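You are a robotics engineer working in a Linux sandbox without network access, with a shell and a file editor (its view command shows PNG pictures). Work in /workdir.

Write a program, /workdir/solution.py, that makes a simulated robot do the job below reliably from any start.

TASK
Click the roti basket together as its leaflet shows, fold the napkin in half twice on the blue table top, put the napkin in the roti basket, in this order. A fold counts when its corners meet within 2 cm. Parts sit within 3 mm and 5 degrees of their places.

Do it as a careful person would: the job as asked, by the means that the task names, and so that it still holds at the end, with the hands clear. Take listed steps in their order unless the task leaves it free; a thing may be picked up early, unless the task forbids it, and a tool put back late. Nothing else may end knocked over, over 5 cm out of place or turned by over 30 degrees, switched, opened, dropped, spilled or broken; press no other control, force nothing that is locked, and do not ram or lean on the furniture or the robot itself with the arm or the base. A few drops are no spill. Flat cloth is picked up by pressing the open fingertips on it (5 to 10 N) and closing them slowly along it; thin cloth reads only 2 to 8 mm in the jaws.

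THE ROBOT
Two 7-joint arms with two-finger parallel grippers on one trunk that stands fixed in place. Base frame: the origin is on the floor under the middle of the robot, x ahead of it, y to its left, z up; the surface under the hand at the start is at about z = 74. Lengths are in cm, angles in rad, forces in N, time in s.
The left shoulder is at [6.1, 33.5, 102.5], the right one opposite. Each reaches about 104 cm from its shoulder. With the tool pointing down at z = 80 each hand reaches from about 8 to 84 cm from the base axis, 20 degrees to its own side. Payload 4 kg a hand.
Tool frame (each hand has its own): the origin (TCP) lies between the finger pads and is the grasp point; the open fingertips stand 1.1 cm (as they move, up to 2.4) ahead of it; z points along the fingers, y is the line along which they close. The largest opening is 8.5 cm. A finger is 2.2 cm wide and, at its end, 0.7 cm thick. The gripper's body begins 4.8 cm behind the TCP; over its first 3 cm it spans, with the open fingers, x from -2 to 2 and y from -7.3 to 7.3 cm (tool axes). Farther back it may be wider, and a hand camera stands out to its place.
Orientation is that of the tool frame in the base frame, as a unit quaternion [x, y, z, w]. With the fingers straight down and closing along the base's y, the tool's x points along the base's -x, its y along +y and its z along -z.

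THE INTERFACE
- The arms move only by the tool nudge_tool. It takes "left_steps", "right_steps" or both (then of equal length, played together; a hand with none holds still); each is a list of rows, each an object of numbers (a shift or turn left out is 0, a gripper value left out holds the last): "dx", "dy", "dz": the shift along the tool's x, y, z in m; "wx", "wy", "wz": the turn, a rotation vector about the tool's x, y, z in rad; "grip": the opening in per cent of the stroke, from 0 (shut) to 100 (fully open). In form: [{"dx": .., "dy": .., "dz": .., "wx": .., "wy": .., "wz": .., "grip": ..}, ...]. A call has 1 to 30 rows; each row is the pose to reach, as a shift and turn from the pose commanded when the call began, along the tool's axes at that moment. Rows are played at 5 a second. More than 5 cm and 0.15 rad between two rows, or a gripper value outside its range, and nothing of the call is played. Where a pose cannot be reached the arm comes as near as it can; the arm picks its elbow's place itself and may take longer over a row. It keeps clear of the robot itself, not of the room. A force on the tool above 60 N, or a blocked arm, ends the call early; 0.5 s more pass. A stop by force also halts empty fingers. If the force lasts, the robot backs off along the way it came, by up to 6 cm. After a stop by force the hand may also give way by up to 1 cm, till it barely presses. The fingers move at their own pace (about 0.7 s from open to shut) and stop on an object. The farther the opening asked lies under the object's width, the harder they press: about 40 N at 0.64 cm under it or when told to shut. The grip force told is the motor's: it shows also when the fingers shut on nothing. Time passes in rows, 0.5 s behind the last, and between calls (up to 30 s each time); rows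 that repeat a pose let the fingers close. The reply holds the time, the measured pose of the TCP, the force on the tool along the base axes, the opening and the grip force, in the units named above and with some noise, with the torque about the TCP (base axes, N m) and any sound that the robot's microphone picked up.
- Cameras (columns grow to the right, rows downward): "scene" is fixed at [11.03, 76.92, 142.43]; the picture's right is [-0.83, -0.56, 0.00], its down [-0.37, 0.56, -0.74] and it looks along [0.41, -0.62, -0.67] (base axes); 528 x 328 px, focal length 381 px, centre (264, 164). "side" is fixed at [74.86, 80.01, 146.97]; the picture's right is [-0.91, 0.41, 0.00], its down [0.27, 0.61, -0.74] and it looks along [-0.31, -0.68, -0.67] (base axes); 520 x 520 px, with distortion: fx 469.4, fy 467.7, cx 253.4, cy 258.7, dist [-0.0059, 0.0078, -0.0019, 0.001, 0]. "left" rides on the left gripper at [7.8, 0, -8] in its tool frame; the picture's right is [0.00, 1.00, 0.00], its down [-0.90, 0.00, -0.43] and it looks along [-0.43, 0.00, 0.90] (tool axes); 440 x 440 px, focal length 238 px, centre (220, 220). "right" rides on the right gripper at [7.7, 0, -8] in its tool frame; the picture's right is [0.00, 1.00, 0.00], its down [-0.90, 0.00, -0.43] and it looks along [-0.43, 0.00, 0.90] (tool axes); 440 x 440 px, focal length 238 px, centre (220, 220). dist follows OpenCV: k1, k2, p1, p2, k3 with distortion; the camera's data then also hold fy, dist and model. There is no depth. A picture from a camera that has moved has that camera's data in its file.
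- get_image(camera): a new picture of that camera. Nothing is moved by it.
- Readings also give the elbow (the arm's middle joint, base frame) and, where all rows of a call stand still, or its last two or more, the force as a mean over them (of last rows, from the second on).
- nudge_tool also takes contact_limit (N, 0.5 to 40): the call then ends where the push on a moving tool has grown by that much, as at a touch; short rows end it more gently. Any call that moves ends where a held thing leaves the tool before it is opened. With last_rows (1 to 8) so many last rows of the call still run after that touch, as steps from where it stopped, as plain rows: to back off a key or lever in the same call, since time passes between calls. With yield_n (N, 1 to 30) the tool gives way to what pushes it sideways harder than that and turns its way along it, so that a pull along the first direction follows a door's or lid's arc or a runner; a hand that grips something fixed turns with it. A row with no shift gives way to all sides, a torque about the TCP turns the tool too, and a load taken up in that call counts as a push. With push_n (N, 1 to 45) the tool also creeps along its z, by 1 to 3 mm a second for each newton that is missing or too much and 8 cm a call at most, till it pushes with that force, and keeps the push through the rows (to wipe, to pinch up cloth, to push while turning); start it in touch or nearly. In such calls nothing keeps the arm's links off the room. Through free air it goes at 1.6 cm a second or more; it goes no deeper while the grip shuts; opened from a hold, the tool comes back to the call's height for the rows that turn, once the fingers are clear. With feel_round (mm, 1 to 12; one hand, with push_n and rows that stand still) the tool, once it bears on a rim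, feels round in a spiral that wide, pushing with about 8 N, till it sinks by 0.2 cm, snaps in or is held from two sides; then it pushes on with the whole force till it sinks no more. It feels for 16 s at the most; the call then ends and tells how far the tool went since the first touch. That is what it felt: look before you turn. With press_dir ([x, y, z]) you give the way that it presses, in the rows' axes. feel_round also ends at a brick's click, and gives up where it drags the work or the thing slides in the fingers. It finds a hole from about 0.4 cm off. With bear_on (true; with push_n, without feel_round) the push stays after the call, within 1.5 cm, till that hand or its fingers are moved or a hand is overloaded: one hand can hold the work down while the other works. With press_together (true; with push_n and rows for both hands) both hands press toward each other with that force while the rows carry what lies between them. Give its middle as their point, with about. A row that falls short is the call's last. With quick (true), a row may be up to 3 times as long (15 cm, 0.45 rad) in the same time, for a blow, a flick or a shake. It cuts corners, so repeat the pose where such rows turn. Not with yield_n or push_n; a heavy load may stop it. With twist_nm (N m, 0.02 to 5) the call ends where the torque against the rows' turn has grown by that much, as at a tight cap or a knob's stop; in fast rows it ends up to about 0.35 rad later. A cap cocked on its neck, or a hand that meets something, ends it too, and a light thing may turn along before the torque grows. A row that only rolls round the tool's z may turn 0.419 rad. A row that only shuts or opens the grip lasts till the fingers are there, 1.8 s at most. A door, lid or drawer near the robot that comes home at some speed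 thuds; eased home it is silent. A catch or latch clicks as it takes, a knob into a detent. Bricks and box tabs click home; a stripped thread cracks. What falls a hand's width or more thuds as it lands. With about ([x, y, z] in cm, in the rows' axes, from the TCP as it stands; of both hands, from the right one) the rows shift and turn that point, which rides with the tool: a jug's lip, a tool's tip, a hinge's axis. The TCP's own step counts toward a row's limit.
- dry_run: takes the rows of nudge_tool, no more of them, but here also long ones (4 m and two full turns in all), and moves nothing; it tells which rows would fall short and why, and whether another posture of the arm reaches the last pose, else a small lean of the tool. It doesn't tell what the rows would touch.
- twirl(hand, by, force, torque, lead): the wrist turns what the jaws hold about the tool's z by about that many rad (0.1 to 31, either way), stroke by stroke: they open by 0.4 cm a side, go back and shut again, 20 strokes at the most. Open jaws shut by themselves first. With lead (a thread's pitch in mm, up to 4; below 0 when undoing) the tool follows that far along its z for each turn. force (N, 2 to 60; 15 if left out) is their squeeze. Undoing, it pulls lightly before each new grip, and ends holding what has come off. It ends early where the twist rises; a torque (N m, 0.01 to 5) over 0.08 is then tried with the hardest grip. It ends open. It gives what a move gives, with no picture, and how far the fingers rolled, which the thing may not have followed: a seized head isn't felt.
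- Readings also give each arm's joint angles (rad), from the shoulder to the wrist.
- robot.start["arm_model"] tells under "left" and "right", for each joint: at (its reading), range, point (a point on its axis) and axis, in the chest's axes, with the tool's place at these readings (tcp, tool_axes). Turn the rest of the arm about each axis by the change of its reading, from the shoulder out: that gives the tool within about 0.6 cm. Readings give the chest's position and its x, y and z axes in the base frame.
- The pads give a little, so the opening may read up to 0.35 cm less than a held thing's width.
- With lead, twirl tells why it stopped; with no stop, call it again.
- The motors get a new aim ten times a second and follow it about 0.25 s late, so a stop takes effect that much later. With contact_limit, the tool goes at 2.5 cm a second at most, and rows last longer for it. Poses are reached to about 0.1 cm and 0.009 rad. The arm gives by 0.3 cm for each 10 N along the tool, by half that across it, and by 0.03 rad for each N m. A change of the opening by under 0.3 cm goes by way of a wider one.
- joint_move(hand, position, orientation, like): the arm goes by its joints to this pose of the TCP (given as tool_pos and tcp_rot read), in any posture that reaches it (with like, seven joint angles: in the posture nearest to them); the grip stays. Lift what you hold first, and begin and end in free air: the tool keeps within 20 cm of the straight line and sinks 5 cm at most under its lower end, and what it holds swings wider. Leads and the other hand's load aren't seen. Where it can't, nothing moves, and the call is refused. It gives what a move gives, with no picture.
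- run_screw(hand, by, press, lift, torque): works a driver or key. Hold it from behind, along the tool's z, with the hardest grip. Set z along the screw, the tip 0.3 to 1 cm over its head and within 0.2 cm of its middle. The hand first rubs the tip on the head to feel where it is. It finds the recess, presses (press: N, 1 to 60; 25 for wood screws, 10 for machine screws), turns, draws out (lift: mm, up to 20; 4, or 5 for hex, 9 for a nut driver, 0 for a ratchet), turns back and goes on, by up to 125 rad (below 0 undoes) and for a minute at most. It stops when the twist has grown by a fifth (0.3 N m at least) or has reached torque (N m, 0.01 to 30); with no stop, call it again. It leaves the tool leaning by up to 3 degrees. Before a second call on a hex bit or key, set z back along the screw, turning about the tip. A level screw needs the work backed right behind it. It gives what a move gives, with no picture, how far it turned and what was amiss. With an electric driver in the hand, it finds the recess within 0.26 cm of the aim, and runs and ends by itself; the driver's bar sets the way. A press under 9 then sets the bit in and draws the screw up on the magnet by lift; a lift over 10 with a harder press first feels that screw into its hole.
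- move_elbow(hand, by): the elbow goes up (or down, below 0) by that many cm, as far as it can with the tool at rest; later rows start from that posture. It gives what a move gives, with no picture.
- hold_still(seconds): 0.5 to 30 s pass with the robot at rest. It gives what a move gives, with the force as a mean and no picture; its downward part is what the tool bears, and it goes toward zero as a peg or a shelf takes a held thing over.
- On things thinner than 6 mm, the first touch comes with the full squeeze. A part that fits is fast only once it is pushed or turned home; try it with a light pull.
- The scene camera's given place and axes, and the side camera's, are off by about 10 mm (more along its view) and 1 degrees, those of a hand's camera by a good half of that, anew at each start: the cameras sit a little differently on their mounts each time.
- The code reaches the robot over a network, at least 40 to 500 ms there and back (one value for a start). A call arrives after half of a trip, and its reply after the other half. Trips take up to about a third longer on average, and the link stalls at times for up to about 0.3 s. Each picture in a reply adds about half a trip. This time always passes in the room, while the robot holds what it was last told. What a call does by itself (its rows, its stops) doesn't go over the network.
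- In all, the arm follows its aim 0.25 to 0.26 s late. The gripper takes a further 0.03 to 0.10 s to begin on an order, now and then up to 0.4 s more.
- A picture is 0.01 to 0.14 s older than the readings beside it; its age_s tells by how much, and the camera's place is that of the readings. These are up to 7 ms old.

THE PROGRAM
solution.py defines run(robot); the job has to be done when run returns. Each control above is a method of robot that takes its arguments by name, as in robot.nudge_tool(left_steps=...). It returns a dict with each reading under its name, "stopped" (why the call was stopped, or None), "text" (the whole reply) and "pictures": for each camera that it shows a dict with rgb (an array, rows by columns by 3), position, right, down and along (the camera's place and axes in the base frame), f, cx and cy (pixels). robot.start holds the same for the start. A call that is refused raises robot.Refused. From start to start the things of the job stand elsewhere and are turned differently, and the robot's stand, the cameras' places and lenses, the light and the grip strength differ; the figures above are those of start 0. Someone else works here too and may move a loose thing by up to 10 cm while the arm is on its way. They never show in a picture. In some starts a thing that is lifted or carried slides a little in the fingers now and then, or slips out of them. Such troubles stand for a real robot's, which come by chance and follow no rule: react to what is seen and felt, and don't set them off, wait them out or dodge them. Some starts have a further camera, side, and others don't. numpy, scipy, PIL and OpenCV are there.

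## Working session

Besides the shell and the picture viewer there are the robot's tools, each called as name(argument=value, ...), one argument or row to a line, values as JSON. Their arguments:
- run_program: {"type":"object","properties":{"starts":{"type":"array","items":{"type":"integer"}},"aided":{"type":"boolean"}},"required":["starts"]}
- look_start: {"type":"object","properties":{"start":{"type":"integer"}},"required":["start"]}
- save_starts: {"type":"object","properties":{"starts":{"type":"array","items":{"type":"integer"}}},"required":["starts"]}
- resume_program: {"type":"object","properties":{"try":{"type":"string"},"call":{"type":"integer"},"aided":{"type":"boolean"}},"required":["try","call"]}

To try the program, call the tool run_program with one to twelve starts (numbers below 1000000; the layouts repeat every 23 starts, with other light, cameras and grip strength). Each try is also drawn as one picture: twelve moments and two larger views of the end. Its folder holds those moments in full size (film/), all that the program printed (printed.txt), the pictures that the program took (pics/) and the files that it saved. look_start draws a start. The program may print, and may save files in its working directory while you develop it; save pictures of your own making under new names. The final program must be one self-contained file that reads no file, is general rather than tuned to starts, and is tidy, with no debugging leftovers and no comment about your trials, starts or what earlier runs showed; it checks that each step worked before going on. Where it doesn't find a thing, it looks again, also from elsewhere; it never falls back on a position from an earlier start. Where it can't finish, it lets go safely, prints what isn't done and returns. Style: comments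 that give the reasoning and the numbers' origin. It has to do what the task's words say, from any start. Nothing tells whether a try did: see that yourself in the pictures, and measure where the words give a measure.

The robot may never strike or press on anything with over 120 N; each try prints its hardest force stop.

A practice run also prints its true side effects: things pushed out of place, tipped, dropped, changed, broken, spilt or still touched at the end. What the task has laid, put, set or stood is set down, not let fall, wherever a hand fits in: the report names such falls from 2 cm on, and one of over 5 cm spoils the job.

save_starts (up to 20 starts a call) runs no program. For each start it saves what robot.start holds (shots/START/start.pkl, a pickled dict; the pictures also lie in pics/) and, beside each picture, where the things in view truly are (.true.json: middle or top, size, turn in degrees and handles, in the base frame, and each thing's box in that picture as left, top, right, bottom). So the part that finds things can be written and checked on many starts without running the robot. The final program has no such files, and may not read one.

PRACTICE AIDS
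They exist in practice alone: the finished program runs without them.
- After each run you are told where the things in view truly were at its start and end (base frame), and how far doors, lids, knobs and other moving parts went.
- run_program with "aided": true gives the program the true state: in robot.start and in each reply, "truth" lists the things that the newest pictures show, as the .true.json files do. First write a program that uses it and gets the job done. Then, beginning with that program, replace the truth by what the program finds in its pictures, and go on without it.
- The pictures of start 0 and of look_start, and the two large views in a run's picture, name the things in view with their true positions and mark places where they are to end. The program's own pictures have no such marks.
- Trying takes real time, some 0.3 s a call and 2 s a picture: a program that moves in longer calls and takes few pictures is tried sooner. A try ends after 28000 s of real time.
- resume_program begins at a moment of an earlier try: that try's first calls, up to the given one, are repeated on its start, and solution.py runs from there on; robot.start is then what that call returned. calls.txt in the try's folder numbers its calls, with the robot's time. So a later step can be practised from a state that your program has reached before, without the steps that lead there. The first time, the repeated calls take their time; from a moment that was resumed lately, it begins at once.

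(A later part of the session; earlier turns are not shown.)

```bash
cd /workdir && for s in 6 11 12 14 15 16 21; do echo "## $s"; grep -h "^NAP\|^== nap" runs/038_start$s/log.txt | head -5 | sed 's/ top.*op/ /' | cut -c1-150; done; ls runs/038_start14 | grep png | tail -14
```

```text
## 6
== napkin [65.83 20.6  74.1 ] [66.73 -9.55 74.1 ] err [ 0.03 -0.1   0.  ] [-0.12 -0.05 -0.05]
NAP pinch 493.1 [[52.5, 20.4, 74.1], [53.9, -9.9, 74.1], [79.0, -9.8, 74.2], [79.2, 20.5, 74.1]]  [0.19, 0.16]
NAP carry 498.0 [[65.7, 17.4, 77.2], [66.9, -12.3, 77.6], [69.0, -13.8, 77.5], [68.7, 15.9, 77.3]]  [0.19, 0.16]
NAP carry 505.5 [[60.1, 17.2, 74.1], [59.1, -12.7, 74.1], [60.6, -13.6, 74.2], [59.8, 16.6, 74.2]]  [0.19, 0.16]
NAP fold1 515.2 [[60.0, 17.0, 74.1], [59.0, -12.9, 74.1], [60.5, -13.9, 74.1], [59.7, 16.3, 74.2]]  [8.53, 0.16]
## 11
== napkin [55.13  4.94 74.1 ] [ 57.88 -25.26  74.1 ] err [-0.12 -0.11  0.  ] [-0.12 -0.16 -0.05]
NAP pinch 418.2 [[42.9, 4.7, 74.1], [44.6, -25.6, 74.1], [71.4, -24.0, 74.1], [67.7, 6.0, 74.1]]  [0.31, 0.2]
NAP carry 423.4 [[62.5, 17.4, 78.0], [62.3, -12.8, 77.1], [63.7, -13.3, 77.2], [64.5, 16.3, 80.1]]  [0.19, 0.2]
NAP carry 431.0 [[53.3, 17.8, 74.1], [54.8, -12.4, 74.1], [55.1, -13.1, 74.2], [51.2, 16.7, 74.2]]  [0.19, 0.2]
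NAP fold1 440.4 [[53.7, 17.5, 74.1], [54.8, -12.7, 74.1], [55.1, -13.4, 74.2], [51.5, 16.4, 74.2]]  [8.52, 0.2]
## 12
== napkin [51.39  7.66 74.1 ] [ 52.79 -22.54  74.1 ] err [-0.06  0.06  0.  ] [-0.01  0.11 -0.05]
NAP pinch 443.1 [[38.8, 7.6, 74.1], [39.4, -22.7, 74.1], [66.1, -22.5, 74.2], [65.2, 7.7, 74.1]]  [0.26, 0.2]
NAP carry 447.3 [[61.1, 22.4, 78.6], [59.6, -7.8, 76.8], [60.9, -9.6, 76.9], [62.1, 20.1, 76.2]]  [0.21, 0.2]
NAP carry 453.6 [[50.7, 22.2, 74.1], [52.0, -8.0, 74.1], [52.5, -9.8, 74.1], [53.5, 20.4, 74.1]]  [0.21, 0.25]
NAP fold1 460.8 [[50.7, 22.2, 74.1], [52.0, -8.1, 74.1], [52.5, -9.8, 74.1], [53.5, 20.4, 74.1]]  [8.5, 0.19]
## 14
== napkin [56.27 12.71 74.1 ] [ 57.62 -17.59  74.1 ] err [-0.13  0.11  0.  ] [-0.18  0.06 -0.05]
NAP pinch 361.1 [[43.1, 12.1, 74.1], [45.5, -17.9, 74.1], [71.3, -17.3, 74.2], [69.6, 12.9, 74.1]]  [0.19, 0.22]
NAP carry 365.2 [[62.0, 19.2, 77.7], [60.0, -7.1, 79.6], [63.9, -9.5, 76.9], [64.5, 19.7, 77.2]]  [0.19, 0.22]
NAP carry 371.4 [[53.1, 19.3, 74.1], [49.9, -9.7, 74.1], [55.6, -9.7, 74.2], [55.0, 20.5, 74.1]]  [0.19, 0.22]
NAP fold1 378.7 [[52.9, 19.3, 74.1], [49.8, -10.0, 74.1], [55.6, -9.9, 74.2], [54.9, 20.3, 74.1]]  [8.53, 0.22]
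## 15
== napkin [51.57 14.29 74.1 ] [ 52.77 -15.91  74.1 ] err [-0.03 -0.11  0.  ] [-0.23 -0.11 -0.05]
NAP pinch 439.0 [[38.6, 13.9, 74.1], [40.1, -16.3, 74.1], [66.3, -15.4, 74.2], [64.6, 14.8, 74.1]]  [0.2, 0.15]
NAP carry 443.5 [[59.4, 23.3, 77.3], [60.4, -6.3, 77.9], [61.4, -7.4, 78.5], [60.4, 22.3, 77.4]]  [0.2, 0.15]
NAP carry 450.3 [[52.1, 23.7, 74.1], [51.2, -6.5, 74.1], [52.6, -7.0, 74.2], [51.9, 23.1, 74.2]]  [0.2, 0.21]
NAP fold1 458.5 [[52.0, 23.1, 74.1], [50.8, -7.0, 74.1], [52.4, -7.8, 74.2], [51.8, 22.5, 74.2]]  [8.53, 0.21]
## 16
== napkin [55.14 12.54 74.1 ] [ 52.39 -17.51  74.1 ] err [ 0.04 -0.06  0.  ] [-0.16 -0.01 -0.05]
NAP pinch 396.1 [[41.6, 14.0, 74.1], [39.4, -16.3, 74.1], [65.9, -18.8, 74.2], [68.1, 11.4, 74.1]]  [0.22, 0.21]
NAP carry 400.5 [[62.7, 21.8, 78.1], [62.2, -8.4, 76.9], [63.0, -9.4, 76.9], [63.0, 20.8, 77.2]]  [0.19, 0.21]
NAP carry 407.1 [[52.3, 22.4, 74.1], [55.3, -7.8, 74.1], [55.6, -9.1, 74.3], [54.9, 21.2, 74.1]]  [0.24, 0.21]
NAP fold1 414.8 [[52.6, 22.2, 74.1], [55.3, -7.9, 74.1], [55.6, -9.2, 74.3], [55.2, 20.9, 74.1]]  [8.51, 0.21]
## 21
== napkin [46.4   7.57 74.1 ] [ 47.9  -22.53  74.1 ] err [-0.05  0.02  0.  ] [ 0.1   0.17 -0.05]
NAP pinch 330.7 [[33.0, 7.2, 74.1], [34.8, -23.0, 74.1], [61.5, -22.1, 74.2], [59.6, 8.1, 74.1]]  [0.19, 0.19]
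NAP carry 335.2 [[59.8, 21.7, 77.0], [59.5, -8.6, 77.0], [60.2, -9.1, 77.0], [62.1, 20.5, 77.5]]  [0.19, 0.19]
NAP carry 341.5 [[52.5, 21.5, 74.1], [52.5, -8.8, 74.1], [52.8, -9.2, 74.3], [52.1, 21.0, 74.2]]  [0.19, 0.19]
NAP fold1 349.0 [[52.5, 21.4, 74.1], [52.5, -8.8, 74.1], [52.7, -9.2, 74.3], [52.1, 21.0, 74.2]]  [8.54, 0.19]
063_pinch.png
064_carry.png
065_carry.png
066_fold1.png
067_carry.png
068_fold2.png
069_look_down_r.png
070_look_down_r.png
071_pinch.png
072_carry.png
073_carry.png
074_look_down_r.png
075_end.png
film.png
```

```bash
cd /workdir && cat mont.py; python - <<'E'
import glob,cv2,numpy as np
rows=[]
for s in (1,21,17,20,7,22):
    f=sorted(glob.glob(f'/workdir/runs/038_start{s}/*look_down_r.png'))
    a,b=[cv2.imread(x) for x in f[-2:]]
    rows.append(np.vstack([a[20:340,60:380],b[20:340,60:380]]))
cv2.imwrite('/workdir/tmp.png',np.hstack(rows))
E
for s in 7 22 20 21; do echo "## $s"; grep -h "^NAP" runs/038_start$s/log.txt | tail -5 | sed 's/ top.*op/ /' | cut -c1-150; done
```

```text
import sys, cv2, numpy as np
def montage(files, out, cols, scale=1.0):
    ims=[cv2.imread(f) if isinstance(f,str) else f for f in files]
    ims=[i for i in ims if i is not None]
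    if scale!=1: ims=[cv2.resize(i,None,fx=scale,fy=scale,interpolation=cv2.INTER_CUBIC) for i in ims]
    h=max(i.shape[0] for i in ims); w=max(i.shape[1] for i in ims)
    rows=(len(ims)+cols-1)//cols
    M=np.zeros((rows*h,cols*w,3),np.uint8)
    for k,i in enumerate(ims):
        M[k//cols*h:k//cols*h+i.shape[0],k%cols*w:k%cols*w+i.shape[1]]=i
    cv2.imwrite(out,M)
if __name__=='__main__':
    montage(sys.argv[4:],sys.argv[1],int(sys.argv[2]),float(sys.argv[3]))
## 7
NAP fold2 455.2 [[52.9, 22.2, 74.1], [52.5, 22.4, 74.4], [51.7, 23.5, 74.1], [52.4, 21.8, 74.2]]  [8.51, 0.0]
NAP pinch 475.0 [[52.7, 22.5, 74.1], [52.3, 22.5, 74.4], [51.5, 23.7, 74.1], [52.2, 22.0, 74.2]]  [8.51, 0.4]
NAP carry 483.3 [[46.1, -13.7, 74.1], [45.7, -14.6, 74.4], [44.5, -14.9, 74.1], [46.4, -14.4, 74.2]]  [8.51, 0.31]
NAP carry 488.4 [[52.3, -27.1, 75.3], [50.7, -28.8, 76.1], [50.1, -29.0, 76.1], [52.3, -27.9, 75.5]]  [8.51, 0.31]
NAP end 497.6 [[52.0, -27.0, 75.3], [50.5, -28.8, 76.1], [49.9, -29.0, 76.0], [52.1, -27.8, 75.5]]  [8.51, 8.51]
## 22
NAP fold2 442.0 [[53.7, 22.2, 74.1], [53.6, 21.5, 74.5], [53.1, 22.4, 74.3], [52.8, 21.9, 74.2]]  [8.49, 0.03]
NAP pinch 461.4 [[53.6, 22.2, 74.1], [53.3, 21.3, 74.5], [52.9, 22.3, 74.3], [52.7, 21.9, 74.2]]  [8.49, 0.33]
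NAP carry 469.3 [[47.3, -10.3, 74.1], [46.0, -12.2, 74.4], [45.5, -12.4, 74.2], [47.1, -11.2, 74.2]]  [8.49, 0.28]
NAP carry 474.3 [[53.7, -23.2, 75.3], [50.2, -26.4, 76.2], [50.5, -26.6, 75.8], [53.1, -24.3, 75.4]]  [8.49, 0.28]
NAP end 483.6 [[53.5, -22.9, 75.3], [51.0, -26.2, 75.9], [50.3, -26.4, 75.8], [52.9, -24.0, 75.4]]  [8.49, 8.54]
## 20
NAP fold2 421.9 [[51.0, 24.1, 74.1], [51.2, 23.4, 74.5], [50.9, 24.4, 74.2], [50.6, 23.6, 74.2]]  [8.55, 0.0]
NAP pinch 441.7 [[51.0, 24.2, 74.1], [51.1, 23.2, 74.5], [50.9, 24.3, 74.2], [50.6, 23.7, 74.2]]  [8.55, 0.33]
NAP carry 449.0 [[43.2, -5.2, 74.1], [44.2, -6.2, 74.4], [43.2, -5.8, 74.2], [43.5, -5.8, 74.2]]  [8.55, 0.25]
NAP carry 454.1 [[48.8, -19.1, 75.5], [48.6, -20.6, 75.6], [47.7, -20.6, 75.4], [48.7, -19.9, 75.5]]  [8.55, 0.25]
NAP end 463.6 [[48.8, -19.1, 75.5], [48.6, -20.7, 75.6], [47.7, -20.6, 75.4], [48.7, -19.9, 75.4]]  [8.55, 8.56]
## 21
NAP fold2 368.5 [[51.0, 22.0, 74.1], [50.8, 21.9, 74.5], [50.5, 22.9, 74.1], [50.4, 21.6, 74.2]]  [8.54, 0.0]
NAP pinch 388.4 [[50.9, 22.6, 74.1], [50.8, 22.5, 74.4], [50.3, 23.4, 74.1], [50.3, 22.2, 74.2]]  [8.54, 0.72]
NAP carry 396.9 [[44.7, -15.9, 74.1], [44.6, -16.2, 74.4], [43.7, -16.0, 74.1], [44.8, -16.6, 74.2]]  [8.54, 0.3]
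NAP carry 401.8 [[51.5, -29.4, 75.4], [50.8, -30.1, 75.6], [50.1, -29.9, 75.3], [51.4, -30.3, 75.4]]  [8.54, 0.3]
NAP end 411.3 [[51.4, -29.4, 75.3], [50.7, -30.0, 75.6], [50.1, -29.9, 75.3], [51.4, -30.3, 75.4]]  [8.54, 8.53]
```

View /workdir/tmp.png

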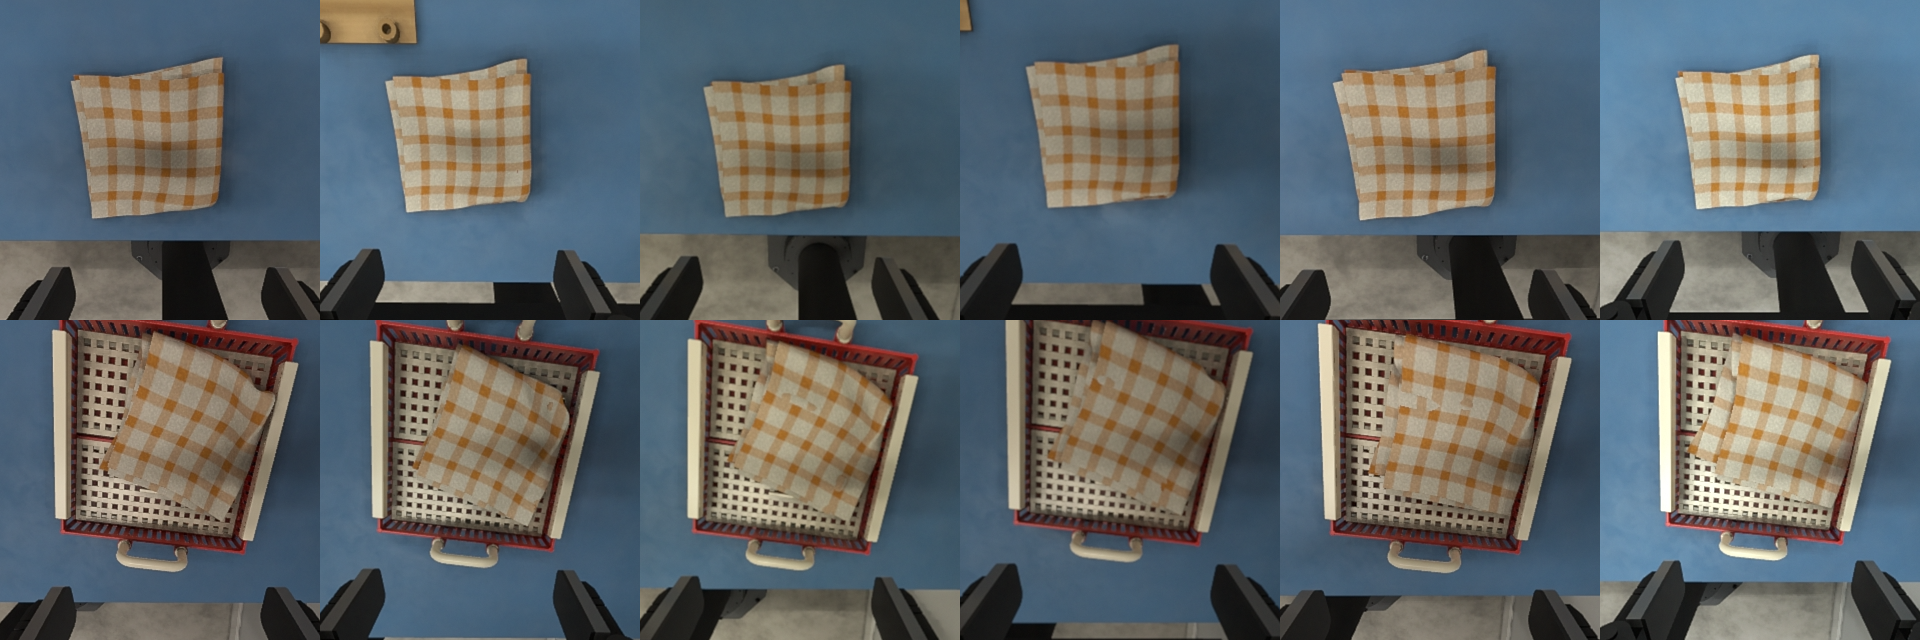

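```bash
cd /workdir && python - <<'E'
import glob,cv2,numpy as np
rows=[]
for s in (6,11,14,12,16,21):
    d=f'/workdir/runs/038_start{s}/'
    f=[sorted(glob.glob(d+'*_pinch.png'))[0],sorted(glob.glob(d+'*_carry.png'))[0],sorted(glob.glob(d+'*_fold1.png'))[0]]
    rows.append(np.hstack([cv2.resize(cv2.imread(x)[130:328,40:330],None,fx=1.6,fy=1.6,interpolation=cv2.INTER_CUBIC) for x in f]))
cv2.imwrite('/workdir/tmp.png',np.vstack(rows))
E
```

```text
(no output)
```

View /workdir/tmp.png

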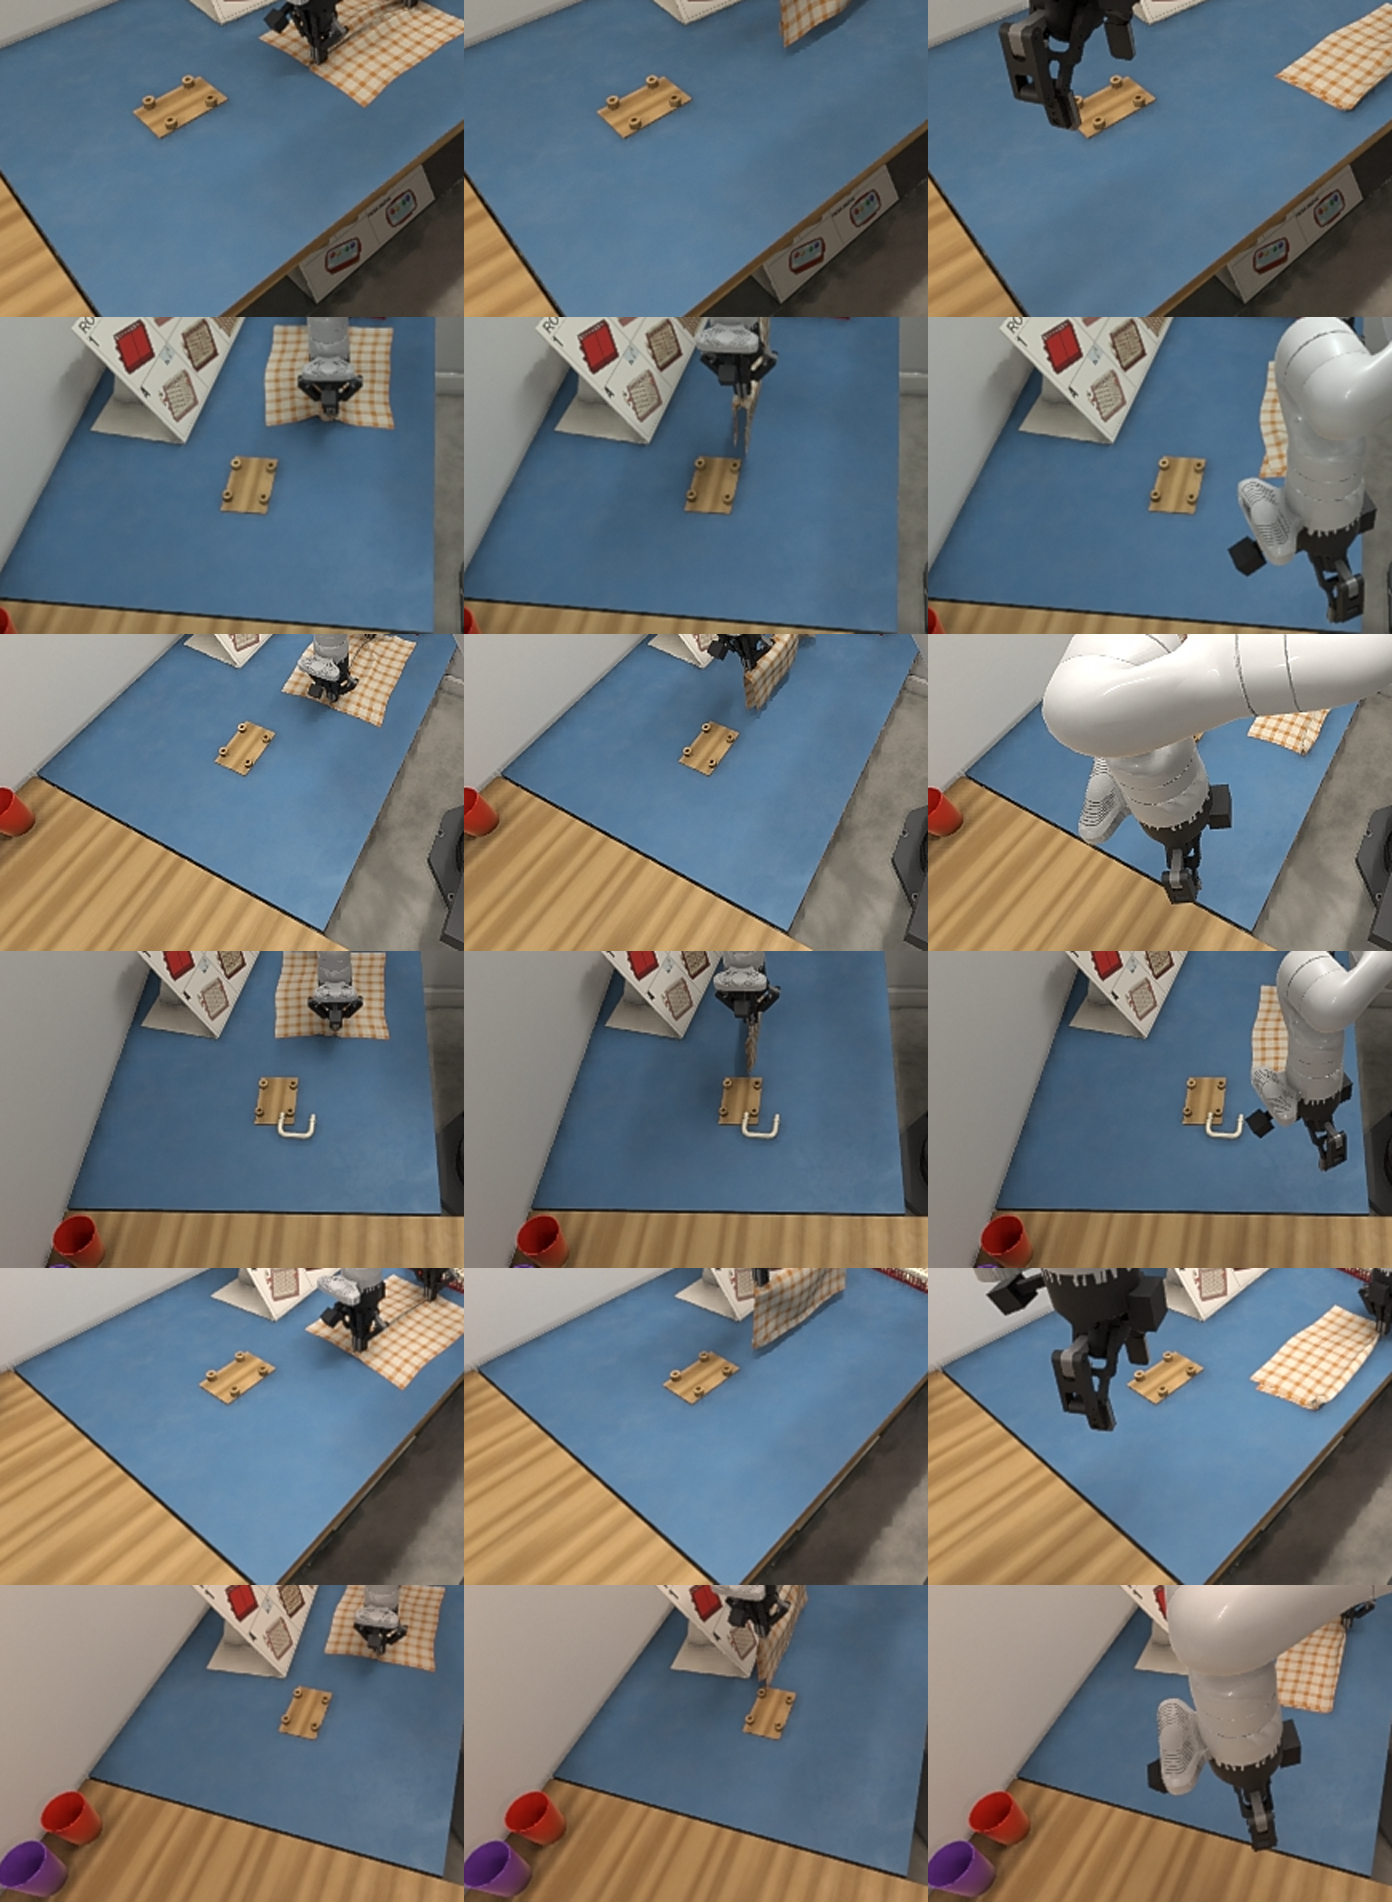

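```bash
cd /workdir && head -30 runs/033_start0/log.txt 2>/dev/null | cut -c1-200; ls runs/033_start0 | head -30; grep -n "def nap" -A14 *.py | grep -v "^solution\|^dev2\|^mock" | head -40
```

```text
base.py:79:def nap(b,name=None):
base.py-80-    b.pic('side',name)
base.py-81-    t=[t for t in b.truth if t['name']=='napkin']
base.py-82-    if t: print(name,t[0]['own_corners'],t[0]['top_z'],t[0].get('lies_open'),{k:v for k,v in t[0].items() if k not in('name','centre','corners','top_z','own_corners','lies_open','box')}); return np.array(t[0]['own_corners'])
base.py-83-import os,sys
base.py-84-def variant():
base.py-85-    sys.stdout=open('log.txt','w',buffering=1)
base.py-86-    return int(os.getcwd().split('start')[-1])//23
base.py-87-def multi(b,P,g=None,**k):
base.py-88-    n=len(next(iter(P.values()))); i=0
base.py-89-    while i<n:
base.py-90-        b.nudge(**{h+'_steps':b.rows(h,P[h][i:i+30],g) for h in P},**k); i+=30
base.py-91-        if b.last['stopped']: print('STOP',b.last['stopped']); break
base.py-92-def pinch(b,spots,W,F=7,n=10):
base.py-93-    g=W/0.0853
--
dev.py:20:def nap(a,name=None,cam='side'):
dev.py-21-    shot(a,cam,name); t=tru(a,'napkin')
dev.py-22-    if t:
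dev.py-23-        c=np.array(t[0]['own_corners'])
dev.py-24-        print(name,t[0]['own_corners'],t[0]['top_z'],t[0].get('lies_open'),'d',np.array([np.linalg.norm(c[i]-c[j]) for i,j in((0,3),(1,2),(0,1),(2,3),(0,2),(1,3))])); return c
dev.py-25-def run(robot):
dev.py-26-    k=variant()
dev.py-27-    try: main(robot,k)
dev.py-28-    except Exception: traceback.print_exc(file=sys.stdout)
--
--
--
p2_vision.py:246:def napkin_shape():
p2_vision.py-247-    inside = spread(*[np.arange(-13.5, 14, 0.75)] * 2)
p2_vision.py-248-    marks = [("tan", 0.7, inside), ("pale", 0.3, inside), ("blue", -0.6, frame(14, 14, 0)),
p2_vision.py-249-             ("blue", 0.6, frame(16, 16, 0)), ("tan", -0.6, frame(16, 16, 0))]
p2_vision.py-250-    return Shape("napkin", 0.1, (15.2, 15.2, 0), (0.5, 0), marks)
p2_vision.py-251-
p2_vision.py-252-
p2_vision.py-253-def leaflet_shape():
p2_vision.py-254-    """The board that faces the robot and leans back by 36 degrees; origin in
p2_vision.py-255-    the middle of its foot, x along the foot, and the board toward -y. In front
p2_vision.py-256-    of it is the table or the napkin."""
p2_vision.py-257-    along = np.arange(-20.5, 21, 0.5)ls: cannot access 'runs/033_start0': No such file or directory
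```

```bash
cd /workdir && for r in 023 024 025 026 027 028 029 030 031 032 033; do echo -n "$r $(ls -d runs/${r}_* | head -1 | sed 's/.*start//'): "; for d in runs/${r}_start*; do grep -h "^f1" $d/log.txt | head -1 | sed 's/.* d \[ *//' | awk '{printf "%.1f/%.1f ",$1,$2}'; done; echo; done; cat runs/033_start5/log.txt | cut -c1-160; grep -h "^RES 3" runs/033_start*/log.txt | python -c "
import sys,numpy as np
for l in sys.stdin:
    v=list(map(float,l.split()[2:])); a=np.array(v[3:15]).reshape(4,3); b=np.array(v[15:27]).reshape(4,3)
    m=lambda c:max(np.linalg.norm(p-q) for p in c for q in c)
    print(v[:3],round(m(a),1),round(m(b),1))"
```

```text
023 120: 0.7/0.6 0.6/0.4 0.7/0.6 0.6/0.5 0.7/0.6 0.7/0.4 0.6/0.5 1.2/0.8 0.7/0.4 0.7/0.5 0.4/0.5 0.7/0.6 
024 120: 0.5/0.5 0.6/0.5 0.5/0.4 1.7/2.8 0.5/0.5 0.6/1.9 0.4/0.5 1.0/0.7 0.5/0.5 0.4/0.4 0.6/0.4 0.6/0.5 
025 120: 0.6/0.5 0.6/0.5 0.6/0.7 0.7/0.4 0.6/0.6 0.7/0.5 0.7/0.5 0.7/0.4 0.7/0.5 0.6/0.4 0.5/0.5 0.5/0.5 
026 120: 5.5/2.3 4.8/3.4 1.8/2.7 0.8/1.0 4.7/3.6 3.6/2.1 0.5/0.6 0.9/0.9 0.5/0.5 0.6/0.5 0.6/0.7 2.2/1.5 
027 120: 0.8/0.6 0.8/0.5 0.6/0.5 0.7/0.4 0.7/0.5 0.5/0.7 0.6/0.8 0.6/0.5 0.7/0.4 0.8/0.5 0.6/0.5 0.5/0.6 
028 120: 0.7/0.8 0.5/0.7 0.4/0.5 0.5/0.6 0.6/0.5 0.7/0.5 0.7/0.6 0.6/0.6 0.5/0.8 0.4/0.7 0.5/0.5 0.4/0.7 
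029 120: 0.6/0.7 0.7/0.7 0.8/0.8 1.1/1.2 0.6/0.7 1.8/2.9 0.5/0.6 0.6/0.8 0.8/0.8 4.7/2.7 5.6/2.0 0.6/0.5 
030 120: 0.7/0.7 0.5/0.6 0.6/0.7 0.7/0.5 0.7/0.5 0.4/0.7 0.4/0.7 0.6/0.5 0.6/0.4 0.4/0.6 0.5/0.6 0.7/0.5 
031 120: 0.7/0.5 0.7/0.5 0.5/0.7 0.6/0.5 0.7/1.2 0.6/0.5 0.7/0.5 0.7/0.5 0.6/0.4 2.2/2.4 0.6/0.5 0.6/0.5 
032 120: 0.6/0.5 0.7/0.4 0.7/0.7 0.7/0.4 0.7/0.4 0.7/0.5 0.5/0.5 0.7/0.5 0.6/0.5 0.6/0.5 0.5/0.6 0.7/0.5 
033 120: 0.6/0.5 0.7/0.5 0.7/0.5 0.7/0.6 0.8/0.4 0.6/0.5 0.7/0.5 0.6/0.5 0.6/0.4 0.7/0.4 0.7/0.3 0.7/0.5 
None [[36.2, 22.2, 74.1], [37.6, -8.0, 74.1], [68.0, -7.3, 74.2], [66.6, 23.0, 74.1]] 74.2 1.0 d [30.41 30.41 30.23 30.33 43.38 42.45]
pinched l 41.3 [51.76, 19.51, 76.52] F [-0.4, -0.2, 7.8] op 0.21 32.1 q [ 0.26  0.77 -0.03  1.74  0.03  0.63 -1.93]  []
pinched r 41.3 [52.73, -4.56, 76.51] F [0.1, -0.1, 5.4] op 0.21 31.8 q [ 0.49  0.87 -0.09  1.48  0.11  0.78 -2.15]  []
f1 [[51.9, 23.9, 74.1], [53.1, -6.4, 74.1], [53.4, -6.7, 74.2], [51.5, 23.5, 74.2]] 76.3 0.52 d [ 0.57  0.44 30.32 30.26 30.64 29.94]
a0 [[51.7, 24.0, 74.1], [51.8, 23.4, 74.4], [50.4, 25.0, 74.1], [51.1, 23.6, 74.2]] 77.1 0.27 d [0.73 2.15 0.68 1.57 1.64 0.75]
pr [[50.6, 24.3, 74.1], [50.0, 24.3, 74.4], [49.3, 25.3, 74.1], [50.0, 24.0, 74.2]] 76.1 0.28 d [0.68 1.26 0.67 1.48 1.64 0.36]
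RES 0 179 3 0 51.7 24.0 74.1 51.8 23.4 74.4 50.4 25.0 74.1 51.1 23.6 74.2 50.6 24.3 74.1 50.0 24.3 74.4 49.3 25.3 74.1 50.0 24.0 74.2
K [[35.0, 23.3, 75.0], [37.3, 8.9, 74.0], [52.4, 10.8, 74.1], [49.3, 25.3, 74.1]] 1.577567582267508
pinched r 93.5 [40.45, 12.85, 76.65] F [-1.4, -1.1, 5.4] op 0.33 24.3 q [ 0.81  0.85 -0.21  1.59  0.34  0.56 -1.95]  []
pin3 [[50.8, 25.1, 74.1], [49.7, 24.5, 74.5], [49.5, 25.7, 74.1], [50.2, 24.6, 74.2]] 76.9 0.23 d [0.79 1.28 1.32 1.31 1.43 0.59]
RES 1 0 0.33 0 50.6 24.3 74.1 50.0 24.3 74.4 49.3 25.3 74.1 50.0 24.0 74.2 50.8 25.1 74.1 49.7 24.5 74.5 49.5 25.7 74.1 50.2 24.6 74.2
lift3 [[52.8, -1.2, 74.1], [52.2, -2.4, 74.5], [51.3, -1.7, 74.1], [52.6, -2.1, 74.2]] 82.7 0.19 d [0.93 1.21 1.4  1.36 1.58 0.58]
RES 2 0 6.5 0 50.8 25.1 74.1 49.7 24.5 74.5 49.5 25.7 74.1 50.2 24.6 74.2 52.8 -1.2 74.1 52.2 -2.4 74.5 51.3 -1.7 74.1 52.6 -2.1 74.2
laid3 [[51.9, -17.6, 74.7], [48.3, -19.3, 74.7], [47.6, -18.9, 74.5], [49.6, -18.8, 74.5]] 78.8 0.23 d [2.6  0.83 3.98 2.   4.5  1.41]
f3 [[51.9, -17.6, 74.5], [48.2, -19.3, 74.7], [47.5, -18.9, 74.5], [49.5, -18.7, 74.5]] 78.8 0.25 d [2.64 0.83 4.08 2.01 4.59 1.45]
RES 3 0 0 6.5 50.6 24.3 74.1 50.0 24.3 74.4 49.3 25.3 74.1 50.0 24.0 74.2 51.9 -17.6 74.5 48.2 -19.3 74.7 47.5 -18.9 74.5 49.5 -18.7 74.5
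[30.0, -30.0, 6.5] 1.1 1.1
[0.0, 0.0, 9.0] 1.2 1.4
[15.0, 0.0, 9.0] 1.0 0.9
[30.0, 0.0, 9.0] 1.2 1.3
[0.0, -30.0, 9.0] 1.4 2.0
[15.0, -30.0, 9.0] 1.3 2.5
[30.0, -30.0, 9.0] 1.2 1.6
[15.0, 0.0, 6.5] 1.5 2.4
[0.0, 0.0, 6.5] 1.6 4.6
[30.0, 0.0, 6.5] 1.1 1.3
[0.0, -30.0, 6.5] 1.4 2.5
[15.0, -30.0, 6.5] 1.6 2.3
```

```bash
cd /workdir && ls runs/026_start5 | head -40 | tr '\n' ' '; ls -t c*.py | head -20 | tr '\n' ' '; echo; for r in 026 029; do for d in runs/${r}_start*; do echo "$d"; grep -h "^pinched" $d/log.txt | head -2 | cut -c1-90; grep -h "^f1" $d/log.txt | head -1 | cut -c1-140; done; done 2>/dev/null | head -100
```

```text
a0.pkl a0.png a1.pkl a1.png b0.pkl b0.png calls.txt f1.pkl f1.png f1b.pkl f1b.png f2.pkl f2.png film film.png log.txt pics printed.txt solution.py cal.py c17.py c16.py c15.py cbase.py c14.py c13.py c12.py c11.py c10.py c9.py c8.py c7.py c6.py c5.py c4.py cl.py c3.py c2.py c1.py 
runs/026_start120
pinched l 42.1 [51.59, 19.19, 76.55] F [-0.4, -2.5, 7.5] op 0.25 10.5 q [ 0.26  0.76 -0.04
pinched r 42.1 [52.79, -4.31, 76.52] F [-1.8, 2.3, 6.0] op 0.24 23.9 q [ 0.49  0.87 -0.1  
f1 [[46.3, 20.2, 74.1], [53.3, -9.3, 74.1], [53.8, -11.5, 74.1], [51.5, 18.3, 74.1]] 77.8 0.51 d [ 5.54  2.26 30.32 29.89 32.58 27.66]
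runs/026_start143
pinched l 42.5 [51.54, 20.32, 76.54] F [-1.0, -0.6, 7.4] op 0.23 36.8 q [ 0.25  0.76 -0.02
pinched r 42.5 [52.8, -5.27, 76.53] F [-1.1, 0.5, 8.7] op 0.24 37.3 q [ 0.48  0.87 -0.09  
f1 [[50.2, 20.0, 74.1], [52.4, -10.0, 74.1], [52.0, -13.4, 74.1], [53.8, 16.8, 74.1]] 76.6 0.52 d [ 4.82  3.42 30.08 30.25 33.45 26.84]
runs/026_start166
pinched l 44.3 [51.64, 19.19, 76.53] F [0.0, 0.1, 7.4] op 0.29 19.8 q [ 0.27  0.76 -0.03  
pinched r 44.3 [52.73, -4.3, 76.52] F [-0.3, 0.9, 6.2] op 0.32 5.5 q [ 0.5   0.88 -0.08  1
f1 [[50.3, 19.0, 74.1], [49.7, -11.0, 74.1], [52.1, -12.3, 74.2], [51.8, 18.0, 74.1]] 76.9 0.47 d [ 1.8   2.73 30.01 30.3  31.35 29.08]
runs/026_start189
pinched l 46.6 [51.74, 19.11, 76.58] F [-0.3, -2.3, 6.6] op 0.19 33.4 q [ 0.27  0.77 -0.04
pinched r 46.6 [52.83, -4.32, 76.52] F [-1.5, 0.9, 6.5] op 0.19 9.8 q [ 0.49  0.88 -0.09  
f1 [[52.1, 19.8, 74.1], [54.9, -10.3, 74.1], [55.5, -11.1, 74.2], [52.2, 19.0, 74.1]] 76.0 0.52 d [ 0.81  1.   30.23 30.28 31.09 29.42]
runs/026_start212
pinched l 44.2 [51.67, 20.32, 76.55] F [-0.5, -0.9, 6.8] op 0.2 36.4 q [ 0.25  0.76 -0.03 
pinched r 44.2 [52.8, -5.31, 76.54] F [-0.3, 0.7, 7.7] op 0.28 12.3 q [ 0.48  0.87 -0.1   
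f1 [[51.9, 19.8, 74.1], [55.1, -10.3, 74.1], [53.4, -13.5, 74.1], [55.4, 16.7, 74.1]] 75.6 0.55 d [ 4.68  3.62 30.27 30.27 33.33 27.  ]
runs/026_start235
pinched l 44.3 [51.75, 17.05, 76.52] F [-0.2, -0.5, 7.6] op 0.18 43.5 q [ 0.3   0.78 -0.04
pinched r 44.3 [52.68, -2.2, 76.52] F [0.2, 1.2, 6.3] op 0.22 21.1 q [ 0.52  0.9  -0.11  1
f1 [[52.3, 19.4, 74.1], [54.4, -10.9, 74.1], [54.0, -13.0, 74.1], [55.1, 17.2, 74.1]] 76.9 0.54 d [ 3.56  2.14 30.37 30.22 32.44 28.11]
runs/026_start258
pinched l 40.4 [51.49, 20.42, 76.52] F [0.4, -0.8, 5.8] op 0.19 42.6 q [ 0.24  0.76 -0.03 
pinched r 40.4 [52.77, -5.37, 76.54] F [-0.4, 0.1, 7.1] op 0.15 41.9 q [ 0.48  0.87 -0.09 
f1 [[53.6, 19.0, 74.1], [55.0, -11.2, 74.1], [55.4, -11.6, 74.3], [53.4, 18.6, 74.2]] 76.2 0.52 d [ 0.46  0.6  30.23 30.27 30.65 29.84]
runs/026_start28
pinched l 37.0 [51.68, 20.45, 76.53] F [0.0, 0.6, 7.8] op 0.21 23.2 q [ 0.24  0.76 -0.04  
pinched r 37.0 [52.82, -5.38, 76.53] F [-0.6, 0.4, 6.9] op 0.23 23.9 q [ 0.47  0.87 -0.1  
f1 [[53.3, 19.1, 74.1], [54.5, -11.2, 74.1], [54.6, -12.1, 74.2], [53.5, 18.2, 74.2]] 76.1 0.52 d [ 0.93  0.91 30.32 30.32 31.23 29.42]
runs/026_start5
pinched l 41.0 [51.64, 21.07, 76.52] F [0.0, 0.7, 7.3] op 0.17 21.2 q [ 0.23  0.76 -0.03  
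pinched r 41.0 [52.71, -6.04, 76.52] F [-1.2, 0.6, 6.5] op 0.21 20.6 q [ 0.47  0.86 -0.09 
f1 [[53.7, 19.0, 74.1], [55.0, -11.3, 74.1], [55.3, -11.7, 74.2], [53.7, 18.5, 74.2]] 76.1 0.53 d [ 0.51  0.51 30.33 30.24 30.74 29.83]
runs/026_start51
pinched l 45.1 [51.89, 18.19, 76.52] F [1.6, 0.5, 6.2] op 0.28 4.4 q [ 0.28  0.77 -0.04  1
pinched r 45.1 [52.8, -3.27, 76.5] F [-0.3, 0.9, 5.8] op 0.2 20.3 q [ 0.51  0.89 -0.09  1.
f1 [[53.8, 18.9, 74.1], [55.0, -11.4, 74.1], [55.5, -11.4, 74.3], [53.2, 18.7, 74.2]] 76.5 0.52 d [ 0.64  0.54 30.32 30.19 30.35 30.15]
runs/026_start74
pinched l 57.7 [51.63, 20.99, 76.52] F [-0.9, -0.4, 8.3] op 0.28 21.6 q [ 0.24  0.75 -0.02
pinched r 57.7 [52.77, -6.05, 76.53] F [0.0, 1.0, 6.4] op 0.22 30.7 q [ 0.46  0.86 -0.09  
f1 [[51.9, 18.9, 74.1], [53.4, -11.3, 74.1], [53.8, -11.9, 74.2], [52.0, 18.3, 74.2]] 76.4 0.49 d [ 0.62  0.73 30.24 30.25 30.86 29.63]
runs/026_start97
pinched l 41.0 [51.67, 20.29, 76.54] F [1.4, -2.7, 7.2] op 0.29 15.1 q [ 0.24  0.76 -0.04 
pinched r 41.0 [52.7, -5.31, 76.53] F [-1.3, -0.2, 8.0] op 0.25 34.1 q [ 0.47  0.87 -0.1  
f1 [[49.7, 19.5, 74.1], [53.1, -10.6, 74.1], [53.5, -12.0, 74.2], [51.5, 18.2, 74.1]] 76.8 0.48 d [ 2.22  1.46 30.29 30.27 31.73 28.84]
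runs/029_start120
pinched l 38.3 [51.64, 20.34, 76.53] F [-0.2, -0.6, 7.7] op 0.21 37.6 q [ 0.24  0.76 -0.04
pinched r 38.3 [52.71, -5.42, 76.54] F [-1.2, 0.7, 4.9] op 0.2 38.0 q [ 0.48  0.87 -0.09  
f1 [[55.5, 27.2, 74.1], [56.9, -3.1, 74.1], [57.3, -3.6, 74.3], [55.4, 26.6, 74.2]] 76.0 0.52 d [ 0.62  0.67 30.33 30.26 30.85 29.74]
runs/029_start143
pinched l 36.9 [51.6, 20.38, 76.54] F [-0.1, -0.9, 6.9] op 0.23 28.3 q [ 0.25  0.76 -0.04 
pinched r 36.9 [52.8, -5.37, 76.53] F [-1.5, 0.2, 7.1] op 0.2 23.6 q [ 0.47  0.87 -0.1   1
f1 [[55.4, 27.0, 74.1], [56.5, -3.3, 74.1], [56.8, -3.9, 74.2], [55.4, 26.3, 74.2]] 76.0 0.52 d [ 0.71  0.68 30.32 30.23 30.93 29.62]
runs/029_start166
pinched l 61.2 [51.66, 20.37, 76.54] F [-0.1, -1.0, 7.8] op 0.21 43.6 q [ 0.25  0.76 -0.03
pinched r 61.2 [52.92, -5.23, 76.54] F [-0.7, 0.1, 9.0] op 0.32 20.6 q [ 0.48  0.88 -0.09 
f1 [[55.4, 26.7, 74.1], [56.2, -3.6, 74.1], [56.0, -4.3, 74.3], [55.5, 25.9, 74.2]] 76.0 0.52 d [ 0.81  0.75 30.31 30.2  31.01 29.51]
runs/029_start189
pinched l 52.3 [51.73, 20.23, 76.52] F [-0.4, -1.7, 7.1] op 0.2 33.6 q [ 0.25  0.76 -0.03 
pinched r 52.3 [52.88, -5.42, 76.53] F [0.1, 0.9, 8.4] op 0.21 33.6 q [ 0.46  0.87 -0.11  
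f1 [[55.6, 27.0, 74.1], [56.0, -3.3, 74.1], [55.3, -4.3, 74.2], [55.7, 25.9, 74.2]] 75.9 0.52 d [ 1.11  1.22 30.3  30.2  31.3  29.2 ]
runs/029_start212
pinched l 42.4 [51.67, 20.39, 76.53] F [0.1, 0.5, 8.6] op 0.22 13.6 q [ 0.25  0.76 -0.03  
pinched r 42.4 [52.77, -5.35, 76.53] F [0.6, 0.9, 7.2] op 0.21 17.1 q [ 0.48  0.87 -0.08  
f1 [[55.2, 27.2, 74.1], [56.8, -3.1, 74.1], [57.2, -3.6, 74.3], [55.3, 26.6, 74.2]] 76.1 0.53 d [ 0.62  0.67 30.34 30.26 30.87 29.74]
runs/029_start235
pinched l 44.8 [51.61, 20.34, 76.53] F [-1.0, -0.1, 7.4] op 0.21 43.8 q [ 0.26  0.76 -0.02
pinched r 44.8 [52.85, -5.4, 76.52] F [-0.8, -0.5, 6.7] op 0.2 43.9 q [ 0.47  0.87 -0.1   
f1 [[55.4, 27.1, 74.1], [56.4, -3.2, 74.1], [54.1, -4.9, 74.3], [55.7, 25.3, 74.2]] 77.7 0.51 d [ 1.83  2.87 30.32 30.24 32.03 28.51]
runs/029_start258
pinched l 45.2 [51.53, 20.33, 76.53] F [0.2, -0.4, 5.3] op 0.21 41.6 q [ 0.25  0.76 -0.03 
pinched r 45.2 [52.83, -5.36, 76.52] F [-0.1, 0.4, 8.4] op 0.16 42.1 q [ 0.48  0.87 -0.08 
f1 [[55.5, 27.1, 74.1], [57.0, -3.2, 74.1], [57.3, -3.7, 74.2], [55.4, 26.6, 74.2]] 76.0 0.51 d [ 0.52  0.59 30.34 30.36 30.85 29.84]
runs/029_start28
pinched l 35.0 [51.67, 20.42, 76.53] F [0.2, 0.5, 7.4] op 0.18 12.9 q [ 0.24  0.76 -0.04  
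pinched r 35.0 [52.79, -5.45, 76.52] F [-0.4, 1.2, 6.3] op 0.19 13.0 q [ 0.48  0.87 -0.09 
f1 [[55.5, 27.2, 74.1], [57.0, -3.0, 74.1], [57.4, -3.6, 74.3], [55.4, 26.6, 74.2]] 76.0 0.52 d [ 0.62  0.75 30.24 30.27 30.86 29.64]
runs/029_start5
pinched l 35.4 [51.6, 20.43, 76.54] F [-0.3, -0.1, 6.1] op 0.19 21.0 q [ 0.24  0.76 -0.04 
pinched r 35.4 [52.79, -5.36, 76.53] F [-0.4, 0.2, 7.1] op 0.21 31.8 q [ 0.47  0.87 -0.1  
f1 [[55.5, 27.0, 74.1], [56.2, -3.3, 74.1], [56.5, -4.0, 74.2], [55.5, 26.2, 74.2]] 76.0 0.52 d [ 0.81  0.77 30.31 30.22 31.02 29.51]
runs/029_start51
pinched l 35.9 [51.7, 20.29, 76.54] F [-1.8, 0.1, 7.8] op 0.2 20.9 q [ 0.24  0.76 -0.04  1
pinched r 35.9 [52.86, -5.42, 76.52] F [-1.1, -0.6, 6.6] op 0.2 20.8 q [ 0.47  0.87 -0.1  
f1 [[38.8, 11.8, 74.1], [49.8, -12.8, 74.1], [49.9, -15.2, 75.4], [41.8, 8.2, 74.3]] 80.3 0.36 d [ 4.69  2.73 26.95 24.79 29.22 22.47]
runs/029_start74
pinched l 40.6 [51.63, 20.36, 76.52] F [0.9, 0.1, 6.9] op 0.2 27.8 q [ 0.24  0.76 -0.04  1
pinched r 40.6 [52.68, -5.32, 76.53] F [-0.5, -0.9, 6.8] op 0.21 19.6 q [ 0.48  0.87 -0.09
f1 [[38.5, 10.7, 74.1], [48.2, -12.9, 74.1], [48.7, -14.8, 74.1], [42.8, 7.1, 74.2]] 80.7 0.34 d [ 5.61  1.96 25.52 22.68 27.46 20.72]
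runs/029_start97
pinched l 37.0 [51.65, 20.33, 76.55] F [-0.2, 0.5, 8.0] op 0.2 34.2 q [ 0.24  0.76 -0.04  
pinched r 37.0 [52.74, -5.27, 76.54] F [0.4, -1.2, 7.0] op 0.2 35.2 q [ 0.48  0.87 -0.09  
f1 [[55.5, 27.2, 74.1], [57.0, -3.1, 74.1], [57.3, -3.5, 74.3], [55.3, 26.7, 74.2]] 76.0 0.51 d [ 0.55  0.54 30.34 30.27 30.75 29.85]
```

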